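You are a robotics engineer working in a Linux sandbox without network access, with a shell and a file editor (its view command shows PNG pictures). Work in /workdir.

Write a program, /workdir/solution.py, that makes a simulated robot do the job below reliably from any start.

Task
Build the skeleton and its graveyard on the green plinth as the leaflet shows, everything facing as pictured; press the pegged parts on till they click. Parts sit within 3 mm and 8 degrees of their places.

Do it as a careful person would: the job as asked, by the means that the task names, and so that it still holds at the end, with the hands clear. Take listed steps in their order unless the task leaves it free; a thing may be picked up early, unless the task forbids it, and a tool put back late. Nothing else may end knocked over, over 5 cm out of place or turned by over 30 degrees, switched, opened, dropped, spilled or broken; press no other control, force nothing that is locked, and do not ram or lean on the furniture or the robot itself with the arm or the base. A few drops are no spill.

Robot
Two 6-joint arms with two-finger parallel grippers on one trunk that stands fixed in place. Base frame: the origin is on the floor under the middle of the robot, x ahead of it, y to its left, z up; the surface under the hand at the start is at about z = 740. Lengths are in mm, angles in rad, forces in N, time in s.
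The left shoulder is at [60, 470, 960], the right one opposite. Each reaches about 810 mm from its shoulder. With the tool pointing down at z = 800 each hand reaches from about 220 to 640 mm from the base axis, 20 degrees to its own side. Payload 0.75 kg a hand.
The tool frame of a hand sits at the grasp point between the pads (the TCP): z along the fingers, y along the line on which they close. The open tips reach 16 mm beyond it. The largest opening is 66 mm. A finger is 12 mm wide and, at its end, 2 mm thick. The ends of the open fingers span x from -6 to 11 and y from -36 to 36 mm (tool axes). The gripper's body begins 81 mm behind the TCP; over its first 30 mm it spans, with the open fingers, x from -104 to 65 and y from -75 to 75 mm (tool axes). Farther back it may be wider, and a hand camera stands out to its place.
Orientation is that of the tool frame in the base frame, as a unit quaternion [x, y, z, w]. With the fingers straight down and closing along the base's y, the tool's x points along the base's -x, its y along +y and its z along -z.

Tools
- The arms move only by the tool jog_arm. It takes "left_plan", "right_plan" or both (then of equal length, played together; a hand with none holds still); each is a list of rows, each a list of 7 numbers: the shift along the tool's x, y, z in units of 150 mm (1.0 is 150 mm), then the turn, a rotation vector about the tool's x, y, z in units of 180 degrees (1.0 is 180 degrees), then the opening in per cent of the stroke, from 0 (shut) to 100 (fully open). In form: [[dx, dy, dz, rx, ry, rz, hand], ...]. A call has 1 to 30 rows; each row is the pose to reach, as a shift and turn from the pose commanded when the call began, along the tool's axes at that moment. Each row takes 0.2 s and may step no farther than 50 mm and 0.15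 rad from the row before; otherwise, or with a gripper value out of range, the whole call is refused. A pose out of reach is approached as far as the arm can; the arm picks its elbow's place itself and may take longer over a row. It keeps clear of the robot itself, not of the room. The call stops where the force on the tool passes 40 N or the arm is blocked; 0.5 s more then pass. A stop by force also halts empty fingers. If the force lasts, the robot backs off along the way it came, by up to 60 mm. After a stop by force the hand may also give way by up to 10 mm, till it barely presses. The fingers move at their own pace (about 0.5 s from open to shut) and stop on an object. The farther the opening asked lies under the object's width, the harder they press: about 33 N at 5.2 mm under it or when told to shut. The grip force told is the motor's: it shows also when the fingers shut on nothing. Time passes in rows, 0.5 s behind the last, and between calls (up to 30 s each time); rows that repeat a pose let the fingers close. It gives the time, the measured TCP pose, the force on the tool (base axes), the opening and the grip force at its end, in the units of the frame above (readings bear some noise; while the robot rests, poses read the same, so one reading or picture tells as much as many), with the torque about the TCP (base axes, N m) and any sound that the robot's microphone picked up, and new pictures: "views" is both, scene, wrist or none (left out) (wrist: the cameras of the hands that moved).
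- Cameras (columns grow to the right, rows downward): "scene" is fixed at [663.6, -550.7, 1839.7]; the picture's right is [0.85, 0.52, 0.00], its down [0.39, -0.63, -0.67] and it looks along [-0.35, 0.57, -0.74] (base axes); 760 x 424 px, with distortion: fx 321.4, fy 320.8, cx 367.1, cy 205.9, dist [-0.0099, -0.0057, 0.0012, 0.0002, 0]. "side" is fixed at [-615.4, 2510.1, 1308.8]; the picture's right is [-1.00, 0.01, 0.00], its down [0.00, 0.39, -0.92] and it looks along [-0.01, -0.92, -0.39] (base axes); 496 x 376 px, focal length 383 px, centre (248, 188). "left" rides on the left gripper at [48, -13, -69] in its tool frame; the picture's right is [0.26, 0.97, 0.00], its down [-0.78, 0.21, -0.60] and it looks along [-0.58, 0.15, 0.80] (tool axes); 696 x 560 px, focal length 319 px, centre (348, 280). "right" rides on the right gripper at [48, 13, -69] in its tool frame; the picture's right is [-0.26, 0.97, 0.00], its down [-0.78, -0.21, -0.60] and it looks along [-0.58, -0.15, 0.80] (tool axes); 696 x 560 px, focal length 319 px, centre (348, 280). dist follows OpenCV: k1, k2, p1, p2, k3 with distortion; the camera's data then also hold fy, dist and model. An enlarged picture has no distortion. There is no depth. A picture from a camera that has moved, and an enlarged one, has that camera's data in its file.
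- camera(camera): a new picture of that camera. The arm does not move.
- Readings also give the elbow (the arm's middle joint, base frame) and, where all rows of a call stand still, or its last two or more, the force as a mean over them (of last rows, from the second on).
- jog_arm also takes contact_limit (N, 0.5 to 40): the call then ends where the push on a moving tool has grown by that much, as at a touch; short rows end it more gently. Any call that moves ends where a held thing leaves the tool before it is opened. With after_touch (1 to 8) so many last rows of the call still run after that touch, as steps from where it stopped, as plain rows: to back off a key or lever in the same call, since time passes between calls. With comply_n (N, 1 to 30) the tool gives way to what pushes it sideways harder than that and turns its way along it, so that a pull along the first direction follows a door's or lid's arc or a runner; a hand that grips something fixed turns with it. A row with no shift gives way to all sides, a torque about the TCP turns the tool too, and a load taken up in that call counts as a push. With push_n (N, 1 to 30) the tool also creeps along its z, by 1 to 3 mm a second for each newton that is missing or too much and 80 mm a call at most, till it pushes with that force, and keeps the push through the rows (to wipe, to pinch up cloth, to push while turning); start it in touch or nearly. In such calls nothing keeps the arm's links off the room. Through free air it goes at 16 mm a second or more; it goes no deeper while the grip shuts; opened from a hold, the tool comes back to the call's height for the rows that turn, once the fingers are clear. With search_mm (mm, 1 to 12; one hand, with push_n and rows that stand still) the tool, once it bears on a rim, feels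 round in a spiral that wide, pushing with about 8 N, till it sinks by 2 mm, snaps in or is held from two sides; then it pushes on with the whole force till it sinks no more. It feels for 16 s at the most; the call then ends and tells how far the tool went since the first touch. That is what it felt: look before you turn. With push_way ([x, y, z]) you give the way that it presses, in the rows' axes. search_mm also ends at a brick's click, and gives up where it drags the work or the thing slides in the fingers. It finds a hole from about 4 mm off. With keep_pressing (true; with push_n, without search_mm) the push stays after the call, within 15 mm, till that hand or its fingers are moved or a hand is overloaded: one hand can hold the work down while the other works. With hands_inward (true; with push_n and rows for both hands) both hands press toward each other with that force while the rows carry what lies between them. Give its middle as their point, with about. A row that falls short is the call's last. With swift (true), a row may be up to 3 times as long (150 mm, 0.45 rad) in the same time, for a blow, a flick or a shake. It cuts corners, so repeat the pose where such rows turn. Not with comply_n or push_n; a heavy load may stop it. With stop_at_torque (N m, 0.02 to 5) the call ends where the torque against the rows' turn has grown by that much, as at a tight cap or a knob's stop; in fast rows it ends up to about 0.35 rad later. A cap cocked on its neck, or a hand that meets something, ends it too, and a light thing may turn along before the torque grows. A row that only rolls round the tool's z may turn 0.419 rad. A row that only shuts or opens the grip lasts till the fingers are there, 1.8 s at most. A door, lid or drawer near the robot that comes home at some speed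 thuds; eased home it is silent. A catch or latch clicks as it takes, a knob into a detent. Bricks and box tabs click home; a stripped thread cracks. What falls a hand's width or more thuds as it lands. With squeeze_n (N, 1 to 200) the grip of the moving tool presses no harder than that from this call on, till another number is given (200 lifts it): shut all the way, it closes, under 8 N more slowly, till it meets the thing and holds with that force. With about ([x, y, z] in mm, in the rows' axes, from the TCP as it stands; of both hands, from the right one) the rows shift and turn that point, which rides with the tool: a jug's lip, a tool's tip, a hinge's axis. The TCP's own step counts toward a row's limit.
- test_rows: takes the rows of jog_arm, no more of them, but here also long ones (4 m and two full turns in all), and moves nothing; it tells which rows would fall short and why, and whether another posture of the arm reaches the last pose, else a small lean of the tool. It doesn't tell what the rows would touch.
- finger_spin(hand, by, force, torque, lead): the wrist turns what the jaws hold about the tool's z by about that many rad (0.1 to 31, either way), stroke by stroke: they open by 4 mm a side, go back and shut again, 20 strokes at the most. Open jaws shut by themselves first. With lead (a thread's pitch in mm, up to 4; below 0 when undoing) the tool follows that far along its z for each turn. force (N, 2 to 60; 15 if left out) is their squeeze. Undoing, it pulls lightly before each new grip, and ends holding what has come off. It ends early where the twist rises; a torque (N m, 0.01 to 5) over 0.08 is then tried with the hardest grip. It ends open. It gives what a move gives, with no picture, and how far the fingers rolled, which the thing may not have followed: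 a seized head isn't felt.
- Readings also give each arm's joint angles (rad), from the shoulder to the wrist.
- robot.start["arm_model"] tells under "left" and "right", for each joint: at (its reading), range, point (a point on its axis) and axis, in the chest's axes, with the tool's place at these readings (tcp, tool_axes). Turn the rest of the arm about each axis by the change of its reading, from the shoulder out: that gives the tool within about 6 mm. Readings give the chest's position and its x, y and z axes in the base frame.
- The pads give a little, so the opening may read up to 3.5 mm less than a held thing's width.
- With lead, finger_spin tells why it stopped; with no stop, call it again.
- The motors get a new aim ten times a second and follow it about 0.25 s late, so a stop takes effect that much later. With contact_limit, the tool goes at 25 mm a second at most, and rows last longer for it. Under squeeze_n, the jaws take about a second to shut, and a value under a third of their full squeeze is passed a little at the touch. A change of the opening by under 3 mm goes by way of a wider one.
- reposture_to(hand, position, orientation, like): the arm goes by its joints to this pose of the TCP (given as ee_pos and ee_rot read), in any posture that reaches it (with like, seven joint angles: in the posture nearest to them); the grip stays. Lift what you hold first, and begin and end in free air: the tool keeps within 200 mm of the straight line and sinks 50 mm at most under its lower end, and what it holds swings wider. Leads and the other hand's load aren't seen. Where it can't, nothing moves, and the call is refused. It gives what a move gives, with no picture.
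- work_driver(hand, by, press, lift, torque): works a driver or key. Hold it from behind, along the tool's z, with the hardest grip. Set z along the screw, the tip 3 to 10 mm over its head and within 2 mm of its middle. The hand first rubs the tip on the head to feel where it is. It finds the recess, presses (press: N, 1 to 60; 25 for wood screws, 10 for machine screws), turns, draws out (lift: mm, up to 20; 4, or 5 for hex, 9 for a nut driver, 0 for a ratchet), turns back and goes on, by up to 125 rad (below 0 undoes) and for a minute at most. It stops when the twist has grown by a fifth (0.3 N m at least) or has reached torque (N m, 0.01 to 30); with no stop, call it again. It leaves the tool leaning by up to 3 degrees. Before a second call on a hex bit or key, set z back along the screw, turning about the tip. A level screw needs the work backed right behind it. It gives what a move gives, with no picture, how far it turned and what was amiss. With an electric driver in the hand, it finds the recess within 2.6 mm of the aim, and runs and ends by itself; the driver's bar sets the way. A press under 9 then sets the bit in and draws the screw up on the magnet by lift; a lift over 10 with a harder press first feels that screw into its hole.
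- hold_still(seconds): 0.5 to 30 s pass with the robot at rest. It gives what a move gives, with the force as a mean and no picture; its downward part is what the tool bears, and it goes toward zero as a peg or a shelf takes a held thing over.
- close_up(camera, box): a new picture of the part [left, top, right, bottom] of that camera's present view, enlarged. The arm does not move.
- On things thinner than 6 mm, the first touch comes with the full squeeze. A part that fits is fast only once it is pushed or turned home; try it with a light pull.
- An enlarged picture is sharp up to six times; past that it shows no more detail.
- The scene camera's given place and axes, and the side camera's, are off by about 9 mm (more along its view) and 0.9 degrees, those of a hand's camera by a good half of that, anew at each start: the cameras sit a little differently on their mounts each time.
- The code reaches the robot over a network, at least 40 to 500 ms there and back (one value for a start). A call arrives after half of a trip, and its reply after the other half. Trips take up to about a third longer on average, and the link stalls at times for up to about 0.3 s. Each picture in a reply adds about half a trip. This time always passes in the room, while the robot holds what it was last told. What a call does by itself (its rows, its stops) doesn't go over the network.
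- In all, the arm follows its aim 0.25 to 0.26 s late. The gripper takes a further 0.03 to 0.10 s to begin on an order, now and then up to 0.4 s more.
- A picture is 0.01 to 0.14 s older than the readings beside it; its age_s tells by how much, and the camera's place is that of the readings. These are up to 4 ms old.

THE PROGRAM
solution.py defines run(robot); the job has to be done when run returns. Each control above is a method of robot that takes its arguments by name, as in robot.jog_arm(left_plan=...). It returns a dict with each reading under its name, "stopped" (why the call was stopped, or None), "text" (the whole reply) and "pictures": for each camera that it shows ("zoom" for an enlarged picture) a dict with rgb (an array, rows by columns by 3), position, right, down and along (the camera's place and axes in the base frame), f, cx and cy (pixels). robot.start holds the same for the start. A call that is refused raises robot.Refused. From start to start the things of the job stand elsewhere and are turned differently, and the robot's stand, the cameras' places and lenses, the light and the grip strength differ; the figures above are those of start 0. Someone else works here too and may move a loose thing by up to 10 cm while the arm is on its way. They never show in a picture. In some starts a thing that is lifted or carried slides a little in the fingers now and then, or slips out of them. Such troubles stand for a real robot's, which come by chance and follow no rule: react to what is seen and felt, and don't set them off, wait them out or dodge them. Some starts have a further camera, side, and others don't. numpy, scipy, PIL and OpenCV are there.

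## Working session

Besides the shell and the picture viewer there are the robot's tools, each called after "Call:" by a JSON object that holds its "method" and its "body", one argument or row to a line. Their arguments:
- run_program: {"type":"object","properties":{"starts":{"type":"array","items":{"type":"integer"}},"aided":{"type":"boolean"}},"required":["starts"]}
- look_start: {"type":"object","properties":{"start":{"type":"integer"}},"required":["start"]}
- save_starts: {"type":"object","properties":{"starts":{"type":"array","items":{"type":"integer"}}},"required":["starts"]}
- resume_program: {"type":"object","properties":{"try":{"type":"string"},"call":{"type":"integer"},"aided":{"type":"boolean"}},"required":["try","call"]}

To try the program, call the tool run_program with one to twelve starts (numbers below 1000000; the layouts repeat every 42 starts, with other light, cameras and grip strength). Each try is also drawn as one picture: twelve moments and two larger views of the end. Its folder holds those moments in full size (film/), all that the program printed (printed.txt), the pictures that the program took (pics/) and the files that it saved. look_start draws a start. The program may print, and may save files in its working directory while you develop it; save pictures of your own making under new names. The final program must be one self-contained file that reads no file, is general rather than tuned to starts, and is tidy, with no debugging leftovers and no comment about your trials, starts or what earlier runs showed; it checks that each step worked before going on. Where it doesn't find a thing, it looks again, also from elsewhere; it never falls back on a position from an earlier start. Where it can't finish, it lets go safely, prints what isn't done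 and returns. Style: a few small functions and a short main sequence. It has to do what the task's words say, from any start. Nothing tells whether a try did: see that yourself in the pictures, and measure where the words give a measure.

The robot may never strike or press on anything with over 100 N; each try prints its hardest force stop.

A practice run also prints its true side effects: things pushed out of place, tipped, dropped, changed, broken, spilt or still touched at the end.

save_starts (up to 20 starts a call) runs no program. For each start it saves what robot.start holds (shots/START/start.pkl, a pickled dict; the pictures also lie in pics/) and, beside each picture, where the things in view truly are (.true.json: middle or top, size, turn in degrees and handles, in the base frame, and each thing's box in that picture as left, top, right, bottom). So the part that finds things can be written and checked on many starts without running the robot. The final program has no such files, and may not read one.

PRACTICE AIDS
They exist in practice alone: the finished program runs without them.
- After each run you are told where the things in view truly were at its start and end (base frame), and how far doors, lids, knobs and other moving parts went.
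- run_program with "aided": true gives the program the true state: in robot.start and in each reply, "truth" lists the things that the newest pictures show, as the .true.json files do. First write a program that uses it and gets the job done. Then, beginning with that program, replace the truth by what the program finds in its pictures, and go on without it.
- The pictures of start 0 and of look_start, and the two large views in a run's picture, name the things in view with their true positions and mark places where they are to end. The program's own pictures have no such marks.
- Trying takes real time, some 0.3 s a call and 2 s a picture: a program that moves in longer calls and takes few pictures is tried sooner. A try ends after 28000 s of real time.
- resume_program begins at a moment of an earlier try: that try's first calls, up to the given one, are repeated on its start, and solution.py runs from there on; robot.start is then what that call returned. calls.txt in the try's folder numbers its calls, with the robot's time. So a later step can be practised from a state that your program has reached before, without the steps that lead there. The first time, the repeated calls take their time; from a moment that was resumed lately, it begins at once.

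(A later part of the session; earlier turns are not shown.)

```bash
cd /workdir; cat src/a_geo.py src/b_models.py
```

```text
from collections import namedtuple
from contextlib import suppress
from copy import copy
from functools import cached_property
from heapq import heappop, heappush
from itertools import chain, count, islice, product
from operator import itemgetter

import cv2
import numpy as np
from numpy import radians as rad
from numpy.linalg import inv, norm
from scipy.spatial import ConvexHull
from scipy.spatial.distance import cdist
from scipy.spatial.transform import Rotation

TABLE = 740.0
X, Y, Z = np.eye(3)
FIRST = itemgetter(0)


class Trouble(Exception):
    """A step did not go as planned."""


class Lost(Trouble):
    """A thing is not where it was thought to be."""


class Missing(Exception):
    """A thing is nowhere to be seen."""


# ---------------------------------------------------------------- poses (4 x 4 matrices)

def pose(shift=(0, 0, 0), turn=(0, 0, 0)):
    T = np.eye(4)
    T[:3, :3] = cv2.Rodrigues(np.array(turn, float))[0]
    T[:3, 3] = shift
    return T


def flat(x, y, z, yaw=0.0):
    return pose((x, y, z), Z * yaw)


def twist(T):
    return np.r_[T[:3, 3], Rotation.from_matrix(T[:3, :3]).as_rotvec()]


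def apart(A, B, lever):
    """How far two poses are apart, a turn counting as on that lever."""
    return norm(twist(inv(A) @ B) * np.repeat([1, lever], 3))


def nudged(T, step):
    return T @ pose(step[:3], step[3:6])


def apply(T, points):
    return np.asarray(points) @ T[:3, :3].T + T[:3, 3]


def unit(v):
    return v / norm(v, axis=-1, keepdims=True)


def heading(T):
    return np.arctan2(T[1, 0] - T[0, 1], T[0, 0] + T[1, 1])


def level(T):
    return flat(*T[:2, 3], TABLE, heading(T))


def raised(T, height):
    return pose(Z * height) @ T


def upright(T):
    return T[2, 2] > 0.99


def swing(a, b):
    """The shortest turn from the direction a to the direction b."""
    return pose(turn=unit(np.cross(a, b) + X * 1e-9) * np.arccos(np.clip(a @ b, -1, 1)))


DOWN = pose(turn=Y * np.pi)


# ---------------------------------------------------------------- shapes made of convex solids

def box(x, y, z0, z1, at=(0, 0)):
    corners = ((-1, -1), (1, -1), (1, 1), (-1, 1))
    return np.array([[at[0] + i * x / 2, at[1] + j * y / 2, z] for z in (z0, z1) for i, j in corners], float)


def ring(r, z, at=(0, 0), n=24):
    a = np.arange(n) * 2 * np.pi / n
    return np.c_[np.c_[np.cos(a), np.sin(a)] * r + at, np.full(n, z)]


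def drum(r0, r1, z0, z1, at=(0, 0), n=24):
    return np.r_[ring(r0, z0, at, n), ring(r1, z1, at, n)]


def disc(radii, z, edge):
    """A round or oval disc with a rounded edge."""
    return np.concatenate([ring(np.array(radii) - edge * (1 - np.cos(a)), z + edge * np.sin(a), n=28)
                           for a in rad([-80, -40, 0, 40, 80])])


def peg(width, z0, z1, at=(0, 0), bevel=1.4):
    return np.r_[box(width, width, z0, z1 - bevel, at), box(width - 2 * bevel, width - 2 * bevel, z1, z1, at)]


def tab(x, y, depth):
    return np.r_[box(x, y, 1 - depth, 1), rim(x - 2, y - 2, -depth)]


def block(x, y, z0, z1, at=(0, 0), r=2.0):
    """A box with rounded upright edges."""
    return np.concatenate([drum(r, r, z0, z1, corner[:2], 12) for corner in rim(x - 2 * r, y - 2 * r, 0, at)])


def ball(centre, radii, lean=0.0):
    n = int(np.clip(40 * np.max(radii) ** 0.7, 40, 320))
    k = np.arange(n) + 0.5
    z = 1 - 2 * k / n
    s = np.sqrt(1 - z * z)
    sphere = np.c_[s * np.cos(2.39996 * k), s * np.sin(2.39996 * k), z] * (1 + 2 / n)
    return apply(pose(centre, Y * rad(lean)), sphere * radii)


def rod(a, b, r, r1=None):
    return np.r_[ball(a, r), ball(b, r1 or r)]


def bone(*joints):
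    """A piece of a flat-sided bone round the circles (x, z, radius)."""
    return np.concatenate([ball((x, 0, z), r) for x, z, r in joints]).clip([-99, -4, -99], [99, 4, 99])


def plate(half, thickness, at=(0, 0)):
    """A flat solid from the right half of its outline in x and z."""
    return np.array([[at[0] + s * x, at[1] + t * thickness / 2, z] for x, z in half for s in (-1, 1) for t in (-1, 1)])


def spun(solid, count):
    return [apply(pose(turn=Z * 2 * np.pi * k / count), solid) for k in range(count)]


def mirrored(*solids):
    return [V * [s, 1, 1] for V in solids for s in (1, -1)]


def rim(x, y, z, at=(0, 0)):
    return box(x, y, z, z, at)[:4]


class Shape:
    """Convex solids, and the rims of holes in their tops, with points sampled along all edges."""

    def __init__(self, solids, rims=(), step=1.5):
        self.solids, self.rims, self.planes, edges = solids, rims, [], []
        self.corners = np.concatenate([*solids, *rims])
        first = 0
        for k, V in enumerate(solids):
            hull = ConvexHull(V)
            faces = hull.equations
            self.planes.append(faces[np.unique(faces.round(5), axis=0, return_index=True)[1]])
            for f, (ends, beside) in enumerate(zip(hull.simplices + first, hull.neighbors)):
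                edges += [[ends[i - 1], ends[i - 2], k, *faces[f, :3], *faces[g, :3]] for i, g in enumerate(beside)
                          if g > f and faces[f, :3] @ faces[g, :3] < 0.99999]
            first += len(V)
        for loop in rims:
            out = unit(np.cross(loop, np.roll(loop, -1, axis=0)).sum(0))
            edges += [[first + i, first + (i + 1) % len(loop), -1, *out, *out] for i in range(len(loop))]
            first += len(loop)
        edges = np.array(edges)
        start, end = self.corners[edges[:, :2].astype(int).T]
        length = norm(end - start, axis=1)
        count = np.ceil(length / step).astype(int)
        i = np.repeat(np.arange(len(count)), count)
        along = np.concatenate([(np.arange(n) + 0.5) / n for n in count])[:, None]
        self.idx, self.t = edges[i, :2].astype(int), along  # DEV
        self.points, self.tangents = start[i] + along * (end - start)[i], unit(end - start)[i]
        self.lengths, self.owner, self.sides = (length / count)[i], edges[i, 2], edges[i, 3:].reshape(-1, 2, 3)
        self.sharp = (self.sides.prod(1).sum(1) < 0.72) | (self.owner < 0)
        self.some = self.points[np.searchsorted(np.cumsum(self.lengths), np.linspace(0, self.lengths.sum(), 250, endpoint=False))]
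        self.low, self.high = self.corners.min(0), self.corners.max(0)
        self.middle, self.radius = (self.low + self.high) / 2, norm(self.high - self.low) / 2
        self.bounds = [((V.min(0) + V.max(0)) / 2, norm(np.ptp(V, axis=0)) / 2) for V in solids]

    def hides(self, points, eye, margin=-0.05, owner=-1):
        """Which of the points the shape hides from the eye."""
        hidden, rays = np.zeros(len(points), bool), eye - points
        ways = unit(rays)
        for k, (faces, (centre, radius)) in enumerate(zip(self.planes, self.bounds)):
            to = centre - points
            near = (to * to).sum(1) - (to * ways).sum(1) ** 2 < (radius + margin + 1) ** 2
            i = np.flatnonzero(near & ~hidden & (owner != k))
            rate = rays[i] @ faces[:, :3].T + 1e-9
            t = (margin - points[i] @ faces[:, :3].T - faces[:, 3]) / rate
            hidden[i] = np.where(rate < 0, t, 0).max(1, initial=0) < np.where(rate > 0, t, 1).min(1, initial=1)
        return hidden

    def visible(self, eye):
        """The edge points that show from the eye, and how clearly: soft outlines before the shape itself are faint."""
        facing = np.einsum('nsk,nk->ns', self.sides, eye - self.points) > 0
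        i = np.flatnonzero((facing[:, 0] != facing[:, 1]) | (facing[:, 0] & self.sharp))
        i = i[~self.hides(self.points[i], eye, owner=self.owner[i])]
        faint = ~self.sharp[i] & self.hides(self.points[i], 2 * self.points[i] - eye, owner=self.owner[i])
        return i, np.where(faint, 0.3, 1)

    def distance(self, points):
        """About how far the points lie outside the shape."""
        return np.min([(points @ faces[:, :3].T + faces[:, 3]).max(1) for faces in self.planes], axis=0)

    @cached_property
    def undersides(self):
        """The directions that can point down while the shape is at rest, the steadiest first."""
        centre = np.average([V.mean(0) for V in self.solids], 0, [ConvexHull(V).volume for V in self.solids])
        faces = ConvexHull(self.corners).equations
        ways, heights = faces[:, :3], -faces[:, :3] @ centre - faces[:, 3]
        steady = ((centre + ways * heights[:, None]) @ ways.T + faces[:, 3]).max(1) < 0.15
        return ways[steady][np.argsort(heights[steady])]

    def laid(self, T, place):
        """The shape turned as at T, with its middle over the place and its lowest point at that height."""
        return pose(place - np.r_[apply(T, self.middle)[:2], apply(T, self.corners)[:, 2].min()]) @ T


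class Thing:
    """A shape at a pose in the base frame."""

    def __init__(self, shape, T):
        self.shape, self.T = shape, T

    @property
    def middle(self):
        return apply(self.T, self.shape.middle)

    @property
    def corners(self):
        return apply(self.T, self.shape.corners)


def joined(things, T):
    """The things as one shape, in the frame T."""
    solids, rims = ([apply(inv(T) @ thing.T, V) for thing in things for V in getattr(thing.shape, kind)] for kind in ('solids', 'rims'))
    return Shape(solids, rims, step=2.5)


def gap(points, things, limit=30.0):
    """How near the points come to any of the things, if nearer than the limit."""
    low, high, least = points.min(0), points.max(0), limit
    for thing in things:
        if norm(thing.middle - thing.middle.clip(low, high)) < thing.shape.radius + limit:
            local = apply(inv(thing.T), points)
            near = local[((local > thing.shape.low - limit) & (local < thing.shape.high + limit)).all(1)]
            least = thing.shape.distance(near).min(initial=least)
    return least


# ---------------------------------------------------------------- the kit

TOMB = 53.3
TAB = tab(23.4, 5.4, 9)
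SHAPES = dict(
    plinth=Shape([np.r_[box(190, 114, 0, 13), box(174, 130, 0, 13)], box(71.4, 49, 13, 17.2, (0, 19)), box(65.7, 44.9, 16, 43, (0, 19)),
                  box(68.1, 46.1, 43, TOMB, (0, 19)), peg(10, TOMB, 61.2, (0, 26)), peg(8, 13, 20.7, (-66, -6))],
                 [*mirrored(rim(24.2, 6.2, 13, (66, 42)), rim(24.2, 6.2, 13, (66, -52)), rim(6.2, 10.2, TOMB, (15, 5))),
                  ring(6.4, 13, (66, -6))], step=2.5),
    tray=Shape([box(132, 124, 0, 12)], [*[rim(6.3, 24.6, 12, at) for at in product((48, -7), (38, -38))], ring(6.4, 12, (-50, 0))], step=3),
    rack=Shape([box(24, 143, 0, 40)], [rim(9.3 + np.sign(y), 6.4, 40, (-5, y)) for y in (-56.5, -18.8, 18.8, 56.5)], step=3),
    gravestone=Shape([plate([(19, 0), (19, 38.4), (16.1, 45.8), (7.7, 52)], 8), peg(5.3, 52, 58), TAB],
                     [apply(pose((0, -4, 33), X * np.pi / 2), ring(r, 0, (x, 0))) for r, x in (((6.4, 8.4), 0), (2, -3), (2, 3))]),
    cross=Shape([box(30, 8, 0, 6.4), box(10.7, 8, 6.4, 63), box(38, 8, 38.8, 49.3),
                 apply(pose((0, 0, 44), X * np.pi / 2), drum(12, 12, -2.5, 2.5)), TAB]),
    fence=Shape([box(48, 6, 0, 5), box(48, 6, 22, 26), TAB,
                 *[plate([(2, 5), (2, 31), (0.2, 36)], 6, (x, 0)) for x in range(-20, 21, 10)]]),
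    candle=Shape([drum(6, 6, -9, 32.2), ball((0, 0, 38.4), (2.9, 2.9, 6.4))]),
    hat=Shape([drum(18.8, 18.8, 0, 2.3), drum(12.2, 13.4, 2.3, 26), drum(12.8, 12.8, 2.3, 8.2)]),
    leg=Shape([bone((0, 5.4, 5.5)), bone((2, 5.5, 4.4), (34, 9, 3.8)), bone((34.4, 9.4, 5.3)), bone((37.6, 4.5, 4.9)),
               bone((36.3, 4, 3.8), (40.4, -30, 3.3)), bone((40.5, -30.1, 4.3)), bone((41, -35.7, 4.4), (55.5, -36.8, 3.6)),
               tab(9.8, 5.7, 9.3)]),
    arm=Shape([bone((0, 5.9, 5.4)), bone((2, 5.8, 4.4), (11.9, 4.3, 4.3)), bone((13, 3.9, 5)), bone((12.9, 3, 3.8), (16.6, -30, 3.2)),
               bone((16.3, -30, 4.4)), bone((16, -29.9, 3.6), (42, -21.4, 2.8)), bone((42.6, -21.1, 4.3)), tab(7.9, 5.7, 10.6),
               *[bone((43.5, -20.5, 1.5), (x, z, 1.5)) for x, z in ((46, -11.4), (52.8, -14.3), (54.7, -18.7), (53.8, -23.1))]]),
    backbone=Shape([*[ball((0, 0, 3.6 + k * 7.6), (9.8, 9.8, 4.1)).clip([-99, -99, 0], [99, 99, 29.5]) for k in range(4)],
                    peg(8.1, 29, 36), drum(6.9, 6.9, 1, 28)]),
    pelvis=Shape([block(20, 18.3, 0, 17, r=3), peg(8, 17, 24),
                  *mirrored(ball((18.4, 0, 16.4), (7.8, 4.9, 10.8)), np.r_[ball((17.1, 0, 8.6), 3.6), ball((7.9, 0, 5.1), (4, 7.8, 4.8))])]),
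    ribcage=Shape([drum(9.5, 9.5, 0, 44), peg(8.1, 44, 51), *mirrored(box(14.9, 14.9, 28.3, 41.7, (34, 0))),
                   *[rod((0, s * 11, 40.1), (u * 23.8, 0, 39.2), 3.1) for s in (1, -1) for u in (1, -1)],
                   *spun(rod((0, 12.8, 12.2), (0, 12, 38.3), 3.2), 2), disc((19.4, 14), 13.9, 2), disc((22.8, 16.3), 20.4, 2),
                   disc((23.4, 16.5), 28, 2), disc((20.6, 14.6), 33.1, 2)], mirrored(rim(6.7, 8.6, 41.7, (34, 0)))),
    skull=Shape([drum(9.4, 9.4, 0, 25), ball((0, 0.3, 40.5), (19.8, 24.5, 19.8)).clip(None, 59.4),
                 np.r_[drum(4.6, 4.6, 59, 63.7, n=12), ring(3.3, 65, n=12)], drum(9.1, 9.1, 5, 13.6, (0, -17.2)),
                 ball((0, -13.4, 23.9), (12.9, 11.1, 11.3)),
                 *mirrored(rod((13.4, -18.5, 37), (2.1, -22.3, 35.6), 2.9), rod((14.3, -18.2, 23.5), (16.2, -2, 23.9), 3.8, 2.3),
                           rod((12.6, -4.9, 19.9), (12.1, -6.7, 6.7), 2.5), rod((12.1, -6.7, 6.7), (1.8, -21.3, 2.7), 2.5))]),
    raven=Shape([drum(8, 8, 0, 6.8), ball((-1.1, 0, 16.6), (13.3, 7.7, 6.9), 45), ball((-6.9, 0, 28.9), 5.5),
                 rod((-11.9, 0, 28.8), (-18.9, 0, 28.3), 2, 0.4), rod((6.2, 0, 12.2), (15.6, 0, 9.1), 4.2, 2.1)]),
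    pumpkin=Shape([*spun(ball((7.3, 0, 11), (9.5, 9.4, 11.1)), 8), drum(2.3, 2, 22, 29),
                   *mirrored(plate([(3.2, 13.2), (0.1, 18.2)], 8, (5.4, -12.2))), plate([(9, 8.8), (5.4, 5.4)], 8, (0, -12.3))]))
PLINTH = SHAPES['plinth']
TRAY, RACK = SHAPES['tray'], SHAPES['rack']  # DEV

FORWARD = -np.pi / 2
STEPS = [  # the part, what it goes on, and its seat there
    ('fence', 'plinth', flat(-66, -52, 13)), ('fence', 'plinth', flat(66, -52, 13)), ('cross', 'plinth', flat(66, 42, 13)),
    ('gravestone', 'plinth', flat(-66, 42, 13)), ('candle', 'plinth', flat(66, -6, 13)), ('pumpkin', 'plinth', flat(-66, -6, 13)),
    ('raven', 'gravestone', flat(0, 0, 52)), ('pelvis', 'plinth', flat(0, 26, TOMB)), ('leg', 'plinth', flat(-15, 5, TOMB, FORWARD)),
    ('leg', 'plinth', flat(15, 5, TOMB, FORWARD)), ('backbone', 'pelvis', flat(0, 0, 17)), ('ribcage', 'backbone', flat(0, 0, 29)),
    ('arm', 'ribcage', flat(-34, 0, 41.7, FORWARD)), ('arm', 'ribcage', flat(34, 0, 41.7, FORWARD)),
    ('skull', 'ribcage', flat(0, 0, 44)), ('hat', 'skull', flat(0, 0, 59.4))]
PACKED = dict(  # what stands in the tray and hangs on the rack
    tray=[('gravestone', flat(48, 38, 12, FORWARD)), ('cross', flat(48, -38, 12, FORWARD)), ('candle', flat(-50, 0, 12)),
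          *[('fence', flat(-7, y, 12, FORWARD)) for y in (38, -38)]],
    rack=[*[('arm', flat(-5.5, y, 40.8, np.pi) @ pose(turn=Y * rad(4))) for y in (-56.5, -18.8)],
          *[('leg', flat(-5, y, 40, np.pi)) for y in (18.8, 56.5)]])
PEGGED = ('pumpkin', 'raven', 'pelvis', 'backbone', 'ribcage', 'skull', 'hat')  # these stand about loose, and click on
ALIKE = dict(fence=2, cross=2, candle=12, pelvis=2, backbone=4, ribcage=2, hat=12)  # turns that look the same
ENTRY = dict(fence=9, cross=9, gravestone=9, candle=9.5, pumpkin=7.5, raven=6, pelvis=8, leg=9.3, backbone=7, ribcage=7, arm=10.5,
             skull=7, hat=6)  # how far a part slides into its seat


class Part(Thing):
    """A thing of the kit; while it sits on a base, it goes where that goes."""

    def __init__(self, name, place=None, base=None):
        self.name, self.shape, self.place, self.base = name, SHAPES[name], place, base
        self.seats = [(place, base)] if base else []  # where it has been or is to go, and may have slipped into

    def __repr__(self):
        return self.name

    @property
    def T(self):
        return self.base.T @ self.place if self.base else self.place

    @property
    def stack(self):
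        """The part and all that bears it."""
        return [self, *self.base.stack] if self.base else [self]

    def put(self, place, base=None):
        self.place, self.base = place, base

    def alike(self, T):
        count = ALIKE.get(self.name, 1)
        return [T @ pose(turn=Z * 2 * np.pi * k / count) for k in range(count)]

    def turned(self, T):
        """The pose T turned about the upright, in steps that are fine enough for a search."""
        span = 2 * np.pi / (ALIKE.get(self.name, 1) if upright(T) else 1)
        count = int(np.ceil(span * np.clip(self.shape.radius / 4, 5, 12))) if span > 1 else 1
        pivot = T[:3, 3] if upright(T) else apply(T, self.shape.middle)
        return [flat(*pivot, yaw) @ pose(-pivot) @ T for yaw in span * (np.arange(count) - count // 2) / count]

    def rests(self):
        """The attitudes in which the part may end after a fall."""
        downs, count = [], 8 if self.name == 'pumpkin' else ALIKE.get(self.name, 1)
        for down in self.shape.undersides:
            if all(twin @ other < 0.96 for other in downs for twin in spun(down, count)):
                downs.append(down)
        return [swing(down, -Z) for down in downs]
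```

```bash
cd /workdir; cat src/c_vision.py src/e_survey.py
```

```text
# ---------------------------------------------------------------- pictures

def camera_pose(picture):
    T = pose(picture['position'])
    T[:3, :3] = Rotation.from_matrix(np.c_[picture['right'], picture['down'], picture['along']]).as_matrix()
    return T


class View:
    """A picture, the camera's pose in the base frame, and the pixels that the fingers leave free."""

    def __init__(self, picture, camera):
        self.picture, self.rgb, self.camera = picture, picture['rgb'], camera
        self.f, self.centre = picture['f'], np.array([picture['cx'], picture['cy']]) - 0.5
        self.image = cv2.GaussianBlur(np.sqrt(self.rgb.astype('f') / 255 + 0.01), (0, 0), 0.7)
        self.free = np.zeros(self.rgb.shape[:2], np.uint8)
        self.free[3:-3, 3:-3] = 1
        self.maps = {}

    def project(self, points):
        """Pixels of points given in the camera's frame."""
        return self.centre + self.f * points[..., :2] / np.maximum(points[..., 2:], 1)

    def pixel(self, points):
        return self.project(apply(inv(self.camera), points))

    def ground(self, pixels, z):
        """Where the rays through the pixels meet the height z."""
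        rays = np.c_[(np.reshape(pixels, (-1, 2)) - self.centre) / self.f, np.ones(np.size(pixels) // 2)]
        rays = rays @ self.camera[:3, :3].T
        return self.camera[:3, 3] + rays * (z - self.camera[2, 3]) / np.minimum(rays[:, 2:], -0.01)

    def at(self, table, pixels, *more):
        u, v = np.moveaxis(np.clip(np.rint(pixels), 0, np.array(self.free.shape[::-1]) - 1).astype(int), -1, 0)
        return table[(v, u, *more)]

    def mask(self, solids, T, margin=0):
        """The pixels that the solids (at T in the camera's frame) cover."""
        mask = np.zeros_like(self.free)
        for V in solids:
            border = cv2.convexHull(np.int32(self.project(apply(T, V))))
            cv2.fillConvexPoly(mask, border, 1)
            cv2.polylines(mask, [border], True, 1, 2 * margin + 1)
        return mask > 0

    def covered(self, things, margin=0):
        return np.any([self.mask(t.shape.solids, inv(self.camera) @ t.T, margin) for t in things], axis=0)

    def edge_map(self, spread):
        """For 8 directions, how surely an edge of that direction lies within the spread of each pixel."""
        if spread not in self.maps:
            dx, dy = (cv2.Sobel(self.image, -1, i, 1 - i, scale=1 / 8) for i in (1, 0))
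            xx, xy, yy = (dx * dx).sum(2), (dx * dy).sum(2), (dy * dy).sum(2)
            strength, angle, layers = (xx + yy) / (xx + yy + 0.015 ** 2), np.arctan2(2 * xy, xx - yy), []
            for k in range(8):
                layer = strength * np.maximum(np.cos(angle - k * np.pi / 4), 0) ** 2
                layer = cv2.GaussianBlur(cv2.dilate(layer, np.ones((spread, spread))), (0, 0), spread / 2)
                layers.append(np.where(self.free, layer, 0.2))
            self.maps[spread] = np.dstack(layers)
        return self.maps[spread]

    def nearest_edges(self, pixels, normals, reach):
        """The likeliest edge along each normal: its distance and how clear it is."""
        steps, rows = np.arange(-reach - 2, reach + 3), np.arange(len(pixels))
        line = pixels[:, None] + normals[:, None] * steps[:, None]
        aside = (normals[:, ::-1] * [1, -1])[:, None]
        colours = sum(cv2.remap(self.image, (line + k * aside).astype('f'), None, cv2.INTER_LINEAR,
                                borderMode=cv2.BORDER_REPLICATE) for k in (-1.5, 0, 1.5))
        slope = norm(colours[:, 2:] - colours[:, :-2], axis=2) / 6
        mid = slope[:, 1:-1]
        peaks = (mid >= slope[:, :-2]) & (mid >= slope[:, 2:]) & (self.at(self.free, line[:, 2:-2]) > 0)
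        j = (peaks * mid / (mid + 0.03) * np.exp(-(steps[2:-2] / reach) ** 2)).argmax(1)
        a, b, c = slope[rows, j], slope[rows, j + 1], slope[rows, j + 2]
        distance = steps[j + 2] + np.clip((a - c) / 2 / np.minimum(a - 2 * b + c, -1e-9), -0.5, 0.5)
        return distance, peaks[rows, j] * b * b / (b * b + 0.012 ** 2)


class Fit:
    """A shape's pose in the base frame, the length of its edges in view (mm), and the share of them found (score)."""

    def __init__(self, T, score=0.0, length=0.0, information=None):
        self.T, self.score, self.length, self.information = T, score, length, information
        self.evidence = length * (score - 0.3) if length else -np.inf
        self.convincing = length > 12 and score > np.interp(length, (30, 90), (0.52, 0.33))

    def noise(self, view, floor):
        """The covariance of the pose, with what the shape's own errors add, mostly along the line of sight."""
        ray = np.r_[apply(inv(self.T), view.camera[:3, 3]), 0, 0, 0]
        return inv(self.information + np.eye(6) * 1e-4) + np.diag(np.square(floor)) + np.outer(ray, ray) * 0.012 ** 2


def outline(view, shape, T, others=()):
    """The visible edge points of the shape at T: index, pixel, normal in the picture and length in pixels."""
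    eye, seen = view.camera[:3, 3], inv(view.camera) @ T
    i, weight = shape.visible(apply(inv(T), eye))
    way = unit(apply(T, shape.middle) - eye)
    for other in others:
        if norm(np.cross(other.middle - eye, way)) < other.shape.radius + shape.radius:
            shown = ~other.shape.hides(apply(inv(other.T) @ T, shape.points[i]), apply(inv(other.T), eye), 0.5)
            i, weight = i[shown], weight[shown]
    pixels = view.project(apply(seen, shape.points[i]))
    way = view.project(apply(seen, shape.points[i] + shape.tangents[i] * shape.lengths[i, None] / 10)) - pixels + 1e-9
    return i, pixels, unit(way)[:, ::-1] * [1, -1], weight * np.minimum(10 * norm(way, axis=1), 6)


def refine(view, shape, T, spread, others=(), reaches=(8, 5, 3, 3), prior=None):
    """Moves the shape till its edges lie on those in the picture; spread says how firmly the prior holds it."""
    prior = T if prior is None else prior
    hold = np.diag(np.array(spread, float) ** -2) if np.ndim(spread) == 1 else spread
    for reach in reaches:
        i, pixels, normals, length = outline(view, shape, T, others)
        free = view.at(view.free, pixels) > 0
        if free.sum() < 8:
            return Fit(T)
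        points, pixels, normals, length = shape.points[i[free]], pixels[free], normals[free], length[free]
        distance, clear = view.nearest_edges(pixels, normals, reach)
        edges = pixels + normals * distance[:, None]
        for scale in np.maximum(0.6, reach * np.array([0.5, 0.3, 0.2, 0.15])):
            seen = inv(view.camera) @ T
            P = apply(seen, points)
            miss = ((edges - view.project(P)) * normals).sum(1)
            pull = view.f / P[:, 2:] * np.c_[normals, -(normals * P[:, :2]).sum(1) / P[:, 2]] @ seen[:3, :3]
            J = np.c_[pull, np.cross(points, pull)]
            weight = clear * length / 30 / (scale + miss ** 2 / scale) ** 2
            information = J.T @ (J * weight[:, None])
            step = np.linalg.solve(information + hold, J.T @ (weight * miss) - hold @ twist(inv(prior) @ T))
            T = nudged(T, step)
    fit = Fit(T, np.average(clear / (1 + miss ** 2), weights=length), length @ P[:, 2] / view.f, information)
    fit.dev = dict(i=i[free], tgt=edges, n=normals, w=clear * length / 6, e=miss)  # DEV
    return fit


def grid(radius, step, axes=(X, Y)):
    line = np.arange(-round(radius / step), round(radius / step) + 1) * step
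    return np.stack(np.meshgrid(*[line] * len(axes)), -1).reshape(-1, len(axes)) @ np.array(axes)


def search(view, shape, guesses, radius, spread, others=(), axes=(X, Y), keep=4, blur=3):
    """Tries each guessed pose at all shifts within the radius, refines the best few and ranks them."""
    edges, ranked = view.edge_map(blur), []
    shifts = grid(radius, blur * norm(guesses[0][:3, 3] - view.camera[:3, 3]) / view.f, axes)
    for T in guesses:
        i, _, normals, length = outline(view, shape, T, others)
        if len(i):
            some = np.searchsorted(np.cumsum(length), np.linspace(0, length.sum(), 90, endpoint=False))
            way = np.rint(np.arctan2(normals[some, 1], normals[some, 0]) * 8 / np.pi).astype(int) % 8
            scores = view.at(edges, view.pixel(apply(T, shape.points[i[some]]) + shifts[:, None]), way).mean(1)
            for _ in range(-(-keep // len(guesses))):
                best = shifts[scores.argmax()]
                ranked.append(((scores.max() - 0.2) * length.sum(), pose(best) @ T))
                scores[norm(shifts - best, axis=1) < radius / 3] = 0
    ranked.sort(key=FIRST, reverse=True)
    fits = [refine(view, shape, T, spread, others, (3 * blur, 2 * blur, 4, 3, 3)) for _, T in ranked[:keep]]
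    fits += [refine(view, shape, T, spread, others, (4, 3, 3)) for T in guesses if len(guesses) < 3]
    return sorted(fits, key=lambda fit: -fit.evidence) or [Fit(guesses[0])]


# ---------------------------------------------------------------- learning the arms' errors

FREE = (15, 15, 15, 0.1, 0.1, 0.1)


def measure_mount(arm, pictures):
    """Finds how the camera sits on the hand from the outline of the fingers, which alone stay dark in all the pictures."""
    blades = Shape(finger_solids(arm.width)[:2], step=1)
    blades.sharp[:] = False
    blades.sides[blades.points[:, 2] < -24] = 0
    view = View(dict(pictures[0], rgb=np.max([picture['rgb'] for picture in pictures], axis=0)), arm.nominal)
    fit = search(view, blades, [np.eye(4)], 26, (6, 6, 6, 0.008, 0.008, 0.008), axes=(X, Y, Z), keep=20, blur=7)[0]
    log('mount', arm.side, fit.score, twist(fit.T))
    if fit.score < 0.7:
        raise Trouble(f'the {arm.side} camera does not make out the fingers')
    noise = inv(fit.information + np.eye(6) * 1e-6) + np.diag([0.1] * 3 + [0.001] * 3) ** 2
    arm.calibration.update(lambda x: twist(arm.calibration.mount(arm.side, x) @ fit.T), noise, gate=np.inf)


def learn_from_plinth(arm, view, fit):
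    seen, cal = inv(view.camera) @ fit.T, arm.calibration
    lever = np.eye(6)
    lever[:3, 3:] = np.cross(np.eye(3), inv(seen)[:3, 3])
    noise = inv(fit.information + np.eye(6) * 1e-6) + lever @ np.diag([0.6] * 3 + [0.002] * 3) ** 2 @ lever.T
    ok = cal.update(lambda x: twist(inv(cal.camera(arm.side, view.q, arm.nominal, x) @ seen) @ cal.plinth(x)), noise)
    view.camera = cal.camera(arm.side, view.q, arm.nominal)
    fit.T = view.camera @ seen
    return ok


def tool_looking_at(arm, target, distance, way, roll, row=-0.45):
    """A tool pose whose camera sees the target above the fingers, along that way."""
    ray = unit(apply(arm.nominal, [0, row, 1]) - arm.nominal[:3, 3])
    R = swing(-Z, way) @ pose(turn=Z * roll) @ DOWN @ swing(ray, Z)
    return pose(target - R[:3, :3] @ (ray * distance + arm.nominal[:3, 3])) @ R


def slanted(azimuth, slope):
    return np.array([np.cos(azimuth) * np.sin(slope), np.sin(azimuth) * np.sin(slope), -np.cos(slope)])


def aloft(T, floor):
    """Whether all of the hand is above the floor, before the leaflet and off the robot's deck."""
    x, y, z = apply(T, hand_points(OPEN)).T
    return z.min() > floor and (x - 0.55 * (z - TABLE)).max() < 555 and T[0, 3] > 215 and x.min() > 120


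def viewpoints(arm, target, distances, slopes, floor):
    """All tried tool poses within reach that look at the target and stay above the floor."""
    away = np.arctan2(*(target - SHOULDER[arm.side])[1::-1])
    poses = [tool_looking_at(arm, target, d, slanted(away + a, s), away + r) for d in distances for s in rad(slopes)
             for a in rad(np.arange(0, 360, 30)) for r in rad(np.arange(-120, 121, 40))]
    return [T for T in poses if slack(arm.side, T) > 0.15 and aloft(T, floor)]


def frame(view, points, margin=12.0):
    """A box of the picture that holds the points."""
    pixels, size = view.pixel(points), np.array(view.free.shape[::-1])
    half = min(1, max(1 / 6, ((np.ptp(pixels, axis=0) + 2 * margin) / size).max())) * size / 2
    middle = np.clip((pixels.min(0) + pixels.max(0)) / 2, half, size - half)
    return np.r_[middle - half, middle + half]


def close_look(arm, points, margin=12.0):
    return arm.look(frame(arm.sight, points, margin))


def gauge(arm, guesses, radius, view):
    """Learns from the plinth as it shows in the view; tells whether it was found."""
    guesses = [pose(s * (T[:3, 3] - view.camera[:3, 3])) @ T for T in guesses for s in (0, -0.06, 0.06, -0.12, 0.12)]
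    fit = search(view, PLINTH, guesses, radius, FREE, keep=12, blur=6)[0]
    if fit.score > 0.6 and not arm.calibration.P[40:].any():
        arm.calibration.expect_plinth(fit.T)
    ok = fit.score > 0.6 and learn_from_plinth(arm, view, fit)
    log('gauge', arm.side, fit.score, ok, getattr(arm.calibration, 'surprise', 0), twist(fit.T) * D)
    return ok


def calibrate(arm, around):
    """Learns the arm's errors from looking at the plinth in postures that differ as much as they can."""
    cal, been, good = arm.calibration, [], 0
    poses = viewpoints(arm, np.r_[around, TABLE + 20], (250, 330, 430), (10, 25, 40, 55), 870)
    postures = np.array([joints(arm.side, T) for T in poses])
    while good < 7 and len(been) < 14:
        if good:
            merit = norm((postures[:, None] - been) * [3, 2, 1.5, 1.5, 1.5, 0.5], axis=2).min(1)
        else:
            merit = np.array([T[2, 3] / 100 - 4 * T[2, 2] for T in poses]) - abs(postures[:, 5])
        arm.travel(poses.pop(merit.argmax()))
        been, postures = been + [arm.q], np.delete(postures, merit.argmax(), axis=0)
        if good:
            guesses = [cal.plinth() @ pose(turn=Z * a) for a in rad([-4, 0, 4])]
            good += gauge(arm, guesses, 30, close_look(arm, apply(cal.plinth(), PLINTH.corners), 30))
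        else:
            view = arm.look()
            good += gauge(arm, Part('plinth').turned(flat(*(green_patch(view)[1] or around), TABLE)), 45, view)
    if good < 6:
        raise Trouble(f'the {arm.side} camera does not make out the plinth')
```

```bash
cd /workdir; cat src/f_plan.py
```

```text
# ---------------------------------------------------------------- choosing arm, grasp and place

ACROSS, ALONG, ROUND = (0, 180), (90, 270), range(0, 360, 15)


def pinch(point, ways, width, cost=0, slope=0):
    """Poses of the pads round a point of a part, for each way to close (0: along y), with the width there and a cost."""
    return [(pose(point, Y * rad(slope)) @ pose(turn=Z * rad(way)) @ DOWN, width, cost) for way in ways]


GRIPS = dict(
    plinth=pinch((0, 19, 40), ACROSS, 46),
    fence=pinch((0, 0, 24), ACROSS, 6),
    cross=pinch((0, 0, 45), ACROSS, 8),
    gravestone=pinch((0, 0, 38), ACROSS, 8),
    candle=pinch((0, 0, 24), ROUND, 12),
    pumpkin=pinch((0, 0, 14), ROUND[::3], 33),
    raven=pinch((-1, 0, 17), ACROSS, 15),
    pelvis=pinch((0, 0, 13), ACROSS, 18) + pinch((0, 0, 17), ALONG, 52, 2),
    leg=pinch((1, 0, 10.3), ACROSS, 8),
    arm=pinch((1, 0, 10.3), ACROSS, 8),
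    backbone=pinch((0, 0, 22), ROUND, 20),
    ribcage=pinch((0, 0, 29), ACROSS, 33) + pinch((0, 0, 52), ACROSS + ALONG, 8, 4),
    skull=pinch((0, 0, 39), ALONG, 39),
    hat=pinch((0, 0, 18), ROUND, 26))
SPARE_GRIPS = dict(  # for parts that have fallen over or stand in a tight place
    fence=pinch((0, 0, 2.5), ALONG, 48, 3) + pinch((0, 0, -5.5), ALONG, 23.4, 2) + pinch((0, 0, 2.5), ACROSS, 6, 2),
    cross=pinch((0, 0, 19), ALONG, 10.7, 2) + pinch((0, 0, 19), ACROSS, 8, 2),
    gravestone=pinch((0, 0, 12), ALONG, 38, 2) + pinch((0, 0, 12), ACROSS, 8, 2),
    candle=pinch((0, 0, 0), ROUND, 12, 2),
    pumpkin=pinch((0, 0, 10), ROUND[1::3], 33, 3) + pinch((0, 0, 10), ROUND[2::3], 33, 3),
    raven=pinch((-6.9, 0, 28.9), (0, 25, 50, 130, 155, 180, 205, 230, 310, 335), 11, 4) + pinch((0, 0, 3), ROUND, 16, 3),
    pelvis=pinch((0, 0, 7), ACROSS, 18, 2) + [grip for x in (18.4, -18.4) for grip in
                                              pinch((x, 0, 21), ACROSS, 9.5, 4) + pinch((x, 0, 25), (50, 130, 230, 310), 11, 6)],
    leg=pinch((38.6, 0, -15), ACROSS + ALONG, 7.3, 2, -7) + pinch((21, 0, 7.6), ACROSS + ALONG, 8, 2, 84),
    arm=pinch((15, 0, -16), ACROSS + ALONG, 7, 2, -6) + pinch((31, 0, -25), ACROSS + ALONG, 6.3, 2, 72),
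    backbone=pinch((0, 0, 3.6), ROUND, 20, 2),
    ribcage=pinch((0, 0, 20), ALONG, 45.6, 2) + pinch((0, 0, 5), ROUND, 19, 3),
    skull=[grip for slope in (18, -18, 50, -50) for grip in pinch((0, 0, 40.5), ALONG, 39, 1, slope)]
    + pinch((0, 0, 40), (70, 110, 250, 290), 40, 3) + pinch((0, 0, 40), ACROSS, 49, 5) + pinch((0, 0, 66.5), ROUND[::2], 9.2, 5),
    hat=pinch((0, 0, 1.2), ROUND, 37.6, 3))
TOPS = dict(plinth=(13, TOMB), tray=(12,), rack=(40,))  # the heights at which the large things can bear a fallen part
DECK = Thing(Shape([box(400, 1400, -100, 100)], step=500), flat(-32, 0, TABLE))
NEIGHBOURS = Shape([box(600, 600, 0, 85)], step=500)  # room kept for what stands beside the mat
LEAFLETS = Shape([np.r_[rim(500, width, -100, (195 + back, 0)), rim(225, width, 400, (332 + back, 0))]  # and for what leans behind it
                  for width, back in ((640, 8), (2000, 46))], step=500)

Grasp = namedtuple('Grasp', 'T width opening cost')  # T is the tool's pose in the part's frame
Hold = namedtuple('Hold', 'cost arm grasp T')  # an arm that can hold a part at the pose T


def tilted(grips, tilts):
    return [Grasp(P @ pose(turn=Y * tilt) @ pose(-PAD), width, min(OPEN, width + 13), cost)
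            for P, width, cost in grips for tilt in rad(tilts)]


def seat_grasps(part):
    """The grasps with which the part can be put in its seat."""
    return tilted(GRIPS[part.name], range(-45, 46, 5))


def table_grasps(part):
    """The grasps from whichever side of the part is up, no deeper than what it rests on lets the fingers go."""
    floor, found = part.corners[:, 2].min(), []
    for grip in GRIPS[part.name] + SPARE_GRIPS.get(part.name, []):
        shut = hand(np.eye(4), grip[1] + 3)
        for grasp in tilted([grip], range(0, 360, 5)):
            T = part.T @ grasp.T
            lift = max(0, floor + 1.5 - apply(T, finger_points(grasp.opening))[:, 2].min()) if T[2, 2] < -0.65 else np.inf
            if lift < 8:
                T = inv(part.T) @ pose(lift * (Z - T[2, 1] * T[:3, 1]) / (1 - T[2, 1] ** 2)) @ T
                if gap(apply(inv(T), part.shape.some), [shut], 2) > 0:
                    found.append(grasp._replace(T=T, cost=grasp.cost + lift / 2))
    return found


def strain(arm, T):
    """A cost that grows as the hand leans, and toward the limits of the arm's reach."""
    left = slack(arm.side, T) if T[2, 2] < -0.45 else 0
    return np.inf if left < 0.02 else 12 * max(0, 0.3 - left) + 80 * max(0, 0.08 - left) + 3.6 * np.arccos(min(1, -T[2, 2]))


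def approach(T, opening):
    """Points on the fingers as they come in to the tool pose T, and on the body of the hand there."""
    return np.concatenate([apply(T @ pose(-Z * back), finger_points(opening)) for back in (0, 20, 45)]), apply(T, BODY_POINTS)


def room(points, things):
    """How far the points stay from the things and the table."""
    return min(points[:, 2].min() - TABLE, gap(points, things, 12))


def elbow_room(T, things):
    """How far the things stay from the body of the hand at the tool pose T, and on its way there."""
    return gap(np.concatenate([apply(thing.T, thing.shape.some) for thing in things]), [Thing(WAKE, T)])


class Table:
    """The things on the table, and the two arms that work there."""

    def __init__(self, robot):
        self.calibration, self.views, self.mat, self.leaflets, self.neighbours = Calibration(), [], None, [], []
        self.arms, self.things = [Arm(robot, side, self) for side in SHOULDER], []
        self.lost, self.ferried, self.tried, self.shunned, self.setbacks = [], [], [], [], 0

    def lay_out(self, mat):
        low, high = self.mat = mat
        self.leaflets = [Thing(LEAFLETS, flat(high[0], (low[1] + high[1]) / 2, TABLE))]
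        self.neighbours = [Thing(NEIGHBOURS, flat(low[0] + 300, y, TABLE)) for y in (low[1] - 355, high[1] + 360)]

    def named(self, name):
        return [thing for thing in self.things if thing.name == name]

    def others(self, *parts):
        return [thing for thing in self.things if thing not in parts]

    def borne_by(self, part):
        """The part and all that sits on it."""
        return [thing for thing in self.things if part in thing.stack]

    def floor(self, points, part):
        """The height of what the part would lie on under each of the points."""
        heights = np.full(len(points), TABLE)
        for thing in self.others(part):
            for top in TOPS.get(thing.name, ()):
                under = points * [1, 1, 0] + Z * (TABLE + top - 3)
                heights[thing.shape.distance(apply(inv(thing.T), under)) < -2.5] = TABLE + top
        return heights

    def crowding(self, arm, T, opening, things):
        """A cost that grows as the hand, on its way to T, comes near to anything."""
        fingers, body = approach(T, opening)
        least = min(room(fingers, things), room(body, things) - 5, elbow_room(T, things) - 4,
                    gap(apply(forward(arm.side, arm.aim(T) + SAG), hand_points(opening)) + Z * 22, [DECK]) - 12)
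        risk = (5 - gap(body, self.neighbours + self.leaflets, 5)) / 3 + (5 - gap(fingers, self.leaflets, 5)) / 6
        return np.inf if least < 1 else max(0, 7 - least) ** 2 / 8 + risk + 4 * sum(apart(T, old, 100) < 25 for old in self.shunned)

    def plan(self, part, grasps, goals, limit=np.inf):
        """The cheapest arm, grasp and goal for taking the part to one of the goals (pose, cost); None if there is none."""
        self.park(*self.arms)
        things, queue, numbers, refused = self.others(*self.borne_by(part)), [], count(), 0
        for arm, grasp in product(self.arms, grasps):
            heappush(queue, (grasp.cost + strain(arm, part.T @ grasp.T), next(numbers), 0, arm, grasp, None))
        while queue and queue[0][0] < limit and refused < 25:
            cost, _, stage, arm, grasp, goal = heappop(queue)
            if stage == 0:
                cost += self.crowding(arm, part.T @ grasp.T, grasp.opening, things)
                later = [(cost + more + strain(arm, T @ grasp.T), T) for T, more in goals if cost + more < limit]
            elif stage == 1:
                later = [(cost + self.crowding(arm, goal @ grasp.T, min(OPEN, grasp.width + 8), things), goal)]
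            elif arm.way(part.T @ grasp.T, margin=5) and arm.way(goal @ grasp.T, margin=5):
                log('  plan', part.name, arm.side, 'cost', cost, 'lean', *[np.degrees(np.arccos(min(1, -(T @ grasp.T)[2, 2]))) for T in (part.T, goal)], 'w', grasp.width, 'from', part.T[:2, 3], 'goal', twist(goal) * D)
                return arm, grasp, goal
            else:
                later, refused = [], refused + 1
            for cost, goal in later:
                heappush(queue, (cost, next(numbers), stage + 1, arm, grasp, goal))

    def holds(self, part, grasps, poses):
        """All ways to hold the part at one of the poses."""
        for arm, grasp, T in product(self.arms, grasps, poses):
            cost = grasp.cost + strain(arm, T @ grasp.T)
            cost += self.crowding(arm, T @ grasp.T, grasp.opening, self.others(part)) if cost < np.inf else 0
            if cost < np.inf:
                yield Hold(cost, arm, grasp, T)

    def meeting(self, part, giver, taker):
        """A pose of the part in the air at which both holds are easy, each hand on its own side; None if there is none."""
        a, b = giver.grasp.T[:3, 2], taker.grasp.T[:3, 2]
        side, up, level = unit(b - a) * giver.arm.outward, -unit(a + b), np.eye(4)
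        level[:3, :3] = np.cross(side, up), side, up
        ranked, things = [], [*self.others(part), *self.leaflets, *self.neighbours, DECK]
        for x, y, z, yaw, pitch in product((350, 440), (0, 160, -160), (150, 210, 290), rad([0, 30, -30]), rad([0, -25, -50])):
            T = flat(x, y, TABLE + z, yaw) @ pose(turn=Y * pitch) @ level @ pose(-part.shape.middle)
            tools = [(giver.arm, T @ giver.grasp.T), (taker.arm, T @ taker.grasp.T), (taker.arm, T @ taker.grasp.T @ pose(-Z * 65))]
            ranked.append((min(0.4, *[slack(arm.side, tool) for arm, tool in tools]) - z / 2000, T, tools))
        for merit, T, tools in sorted(ranked, key=FIRST, reverse=True)[:40]:
            points = np.concatenate([apply(tool, hand_points(OPEN)) for _, tool in tools])
            if merit > 0.02 and room(points - Z * 25, things) > 11 and gap(points, things) > 25:
                return T

    def plan_handover(self, part, givers, goals):
        """One of the givers' holds, one of the other hand that takes the part to a goal, and where the two meet; or None."""
        takers, pairs = list(self.holds(part, seat_grasps(part), goals)), []
        for giver in givers:
            facing = [(giver.grasp.T[:3, 2] @ taker.grasp.T[:3, 2], taker) for taker in takers if taker.arm is not giver.arm]
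            pairs += sorted([(giver.cost + taker.cost + 8 * cosine, giver, taker) for cosine, taker in facing if -0.8 < cosine < -0.15],
                            key=FIRST)[:10]
        for _, giver, taker in sorted(pairs, key=FIRST):
            fingers, body = approach(taker.grasp.T, taker.grasp.opening)
            giving = [hand(giver.grasp.T, giver.grasp.opening)]
            T = self.meeting(part, giver, taker) if gap(fingers, giving) > 4 and gap(body, giving) > 20 else None
            if T is not None and all(hold.arm.way(P @ hold.grasp.T, margin=5) for hold in (giver, taker) for P in (hold.T, T)):
                log('  handover', part.name, giver.arm.side, giver.cost, taker.cost, 'w', giver.grasp.width, 'angle', np.degrees(np.arccos(giver.grasp.T[:3, 2] @ taker.grasp.T[:3, 2])), 'at', apply(T, part.shape.middle))
                return giver, taker, T

    def spots(self, part, attitude, reserved=(), near=None):
        """Goals in that attitude on free places of the mat, with a cost for being cramped, hard to reach or far away."""
        (low, high), laid = self.mat, part.shape.laid(attitude, Z * TABLE)
        radius = norm(apply(laid, part.shape.corners)[:, :2], axis=1).max()
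        places = np.mgrid[low[0] + radius:high[0] - radius:12, low[1] + radius:high[1] - radius:12].reshape(2, -1).T
        free = np.min([thing.shape.distance(apply(inv(thing.T), np.c_[places, np.full(len(places), TABLE + z)]))
                       for thing in [*self.others(part), *reserved] for z in (8, 30)], axis=0) - radius
        reach = cdist(places, [shoulder[:2] for shoulder in SHOULDER.values()]).min(1)
        cost = ((40 - free).clip(0) + (reach - 560).clip(0) + (275 - places[:, 0]).clip(0)) / 8
        cost, goals = np.where(free < 10, np.inf, cost + norm(places - (near or part.T[:2, 3]), axis=1) / 150), []
        while len(goals) < 100 and cost.min() < np.inf:
            best = places[cost.argmin()]
            goals += [(flat(*best, 0, yaw) @ laid, cost.min()) for yaw in rad(np.arange(0, 360, 45))]
            cost[norm(places - best, axis=1) < 40] = np.inf
        return goals

    def free_goal(self, arm):
        """The best free place for what the arm holds, in the attitude in which it was picked up."""
        def cost(spot):
            T = spot[0] @ inv(arm.held.place)
            return spot[1] + strain(arm, T) + self.crowding(arm, T, arm.grasp.opening, self.others(arm.held))
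        return min([(arm.origin, 5), *self.spots(arm.held, arm.origin)], key=cost)[0]

    def park(self, *arms):
        """Takes the hands aside, first one that has a free way."""
        away = [arm for arm in arms if norm(arm.tool[:3, 3] - arm.home[:3, 3]) > 50]
        for arm in sorted(away, key=lambda arm: len(away) > 1 and not arm.way(arm.home)):
            arm.travel(arm.home)
```

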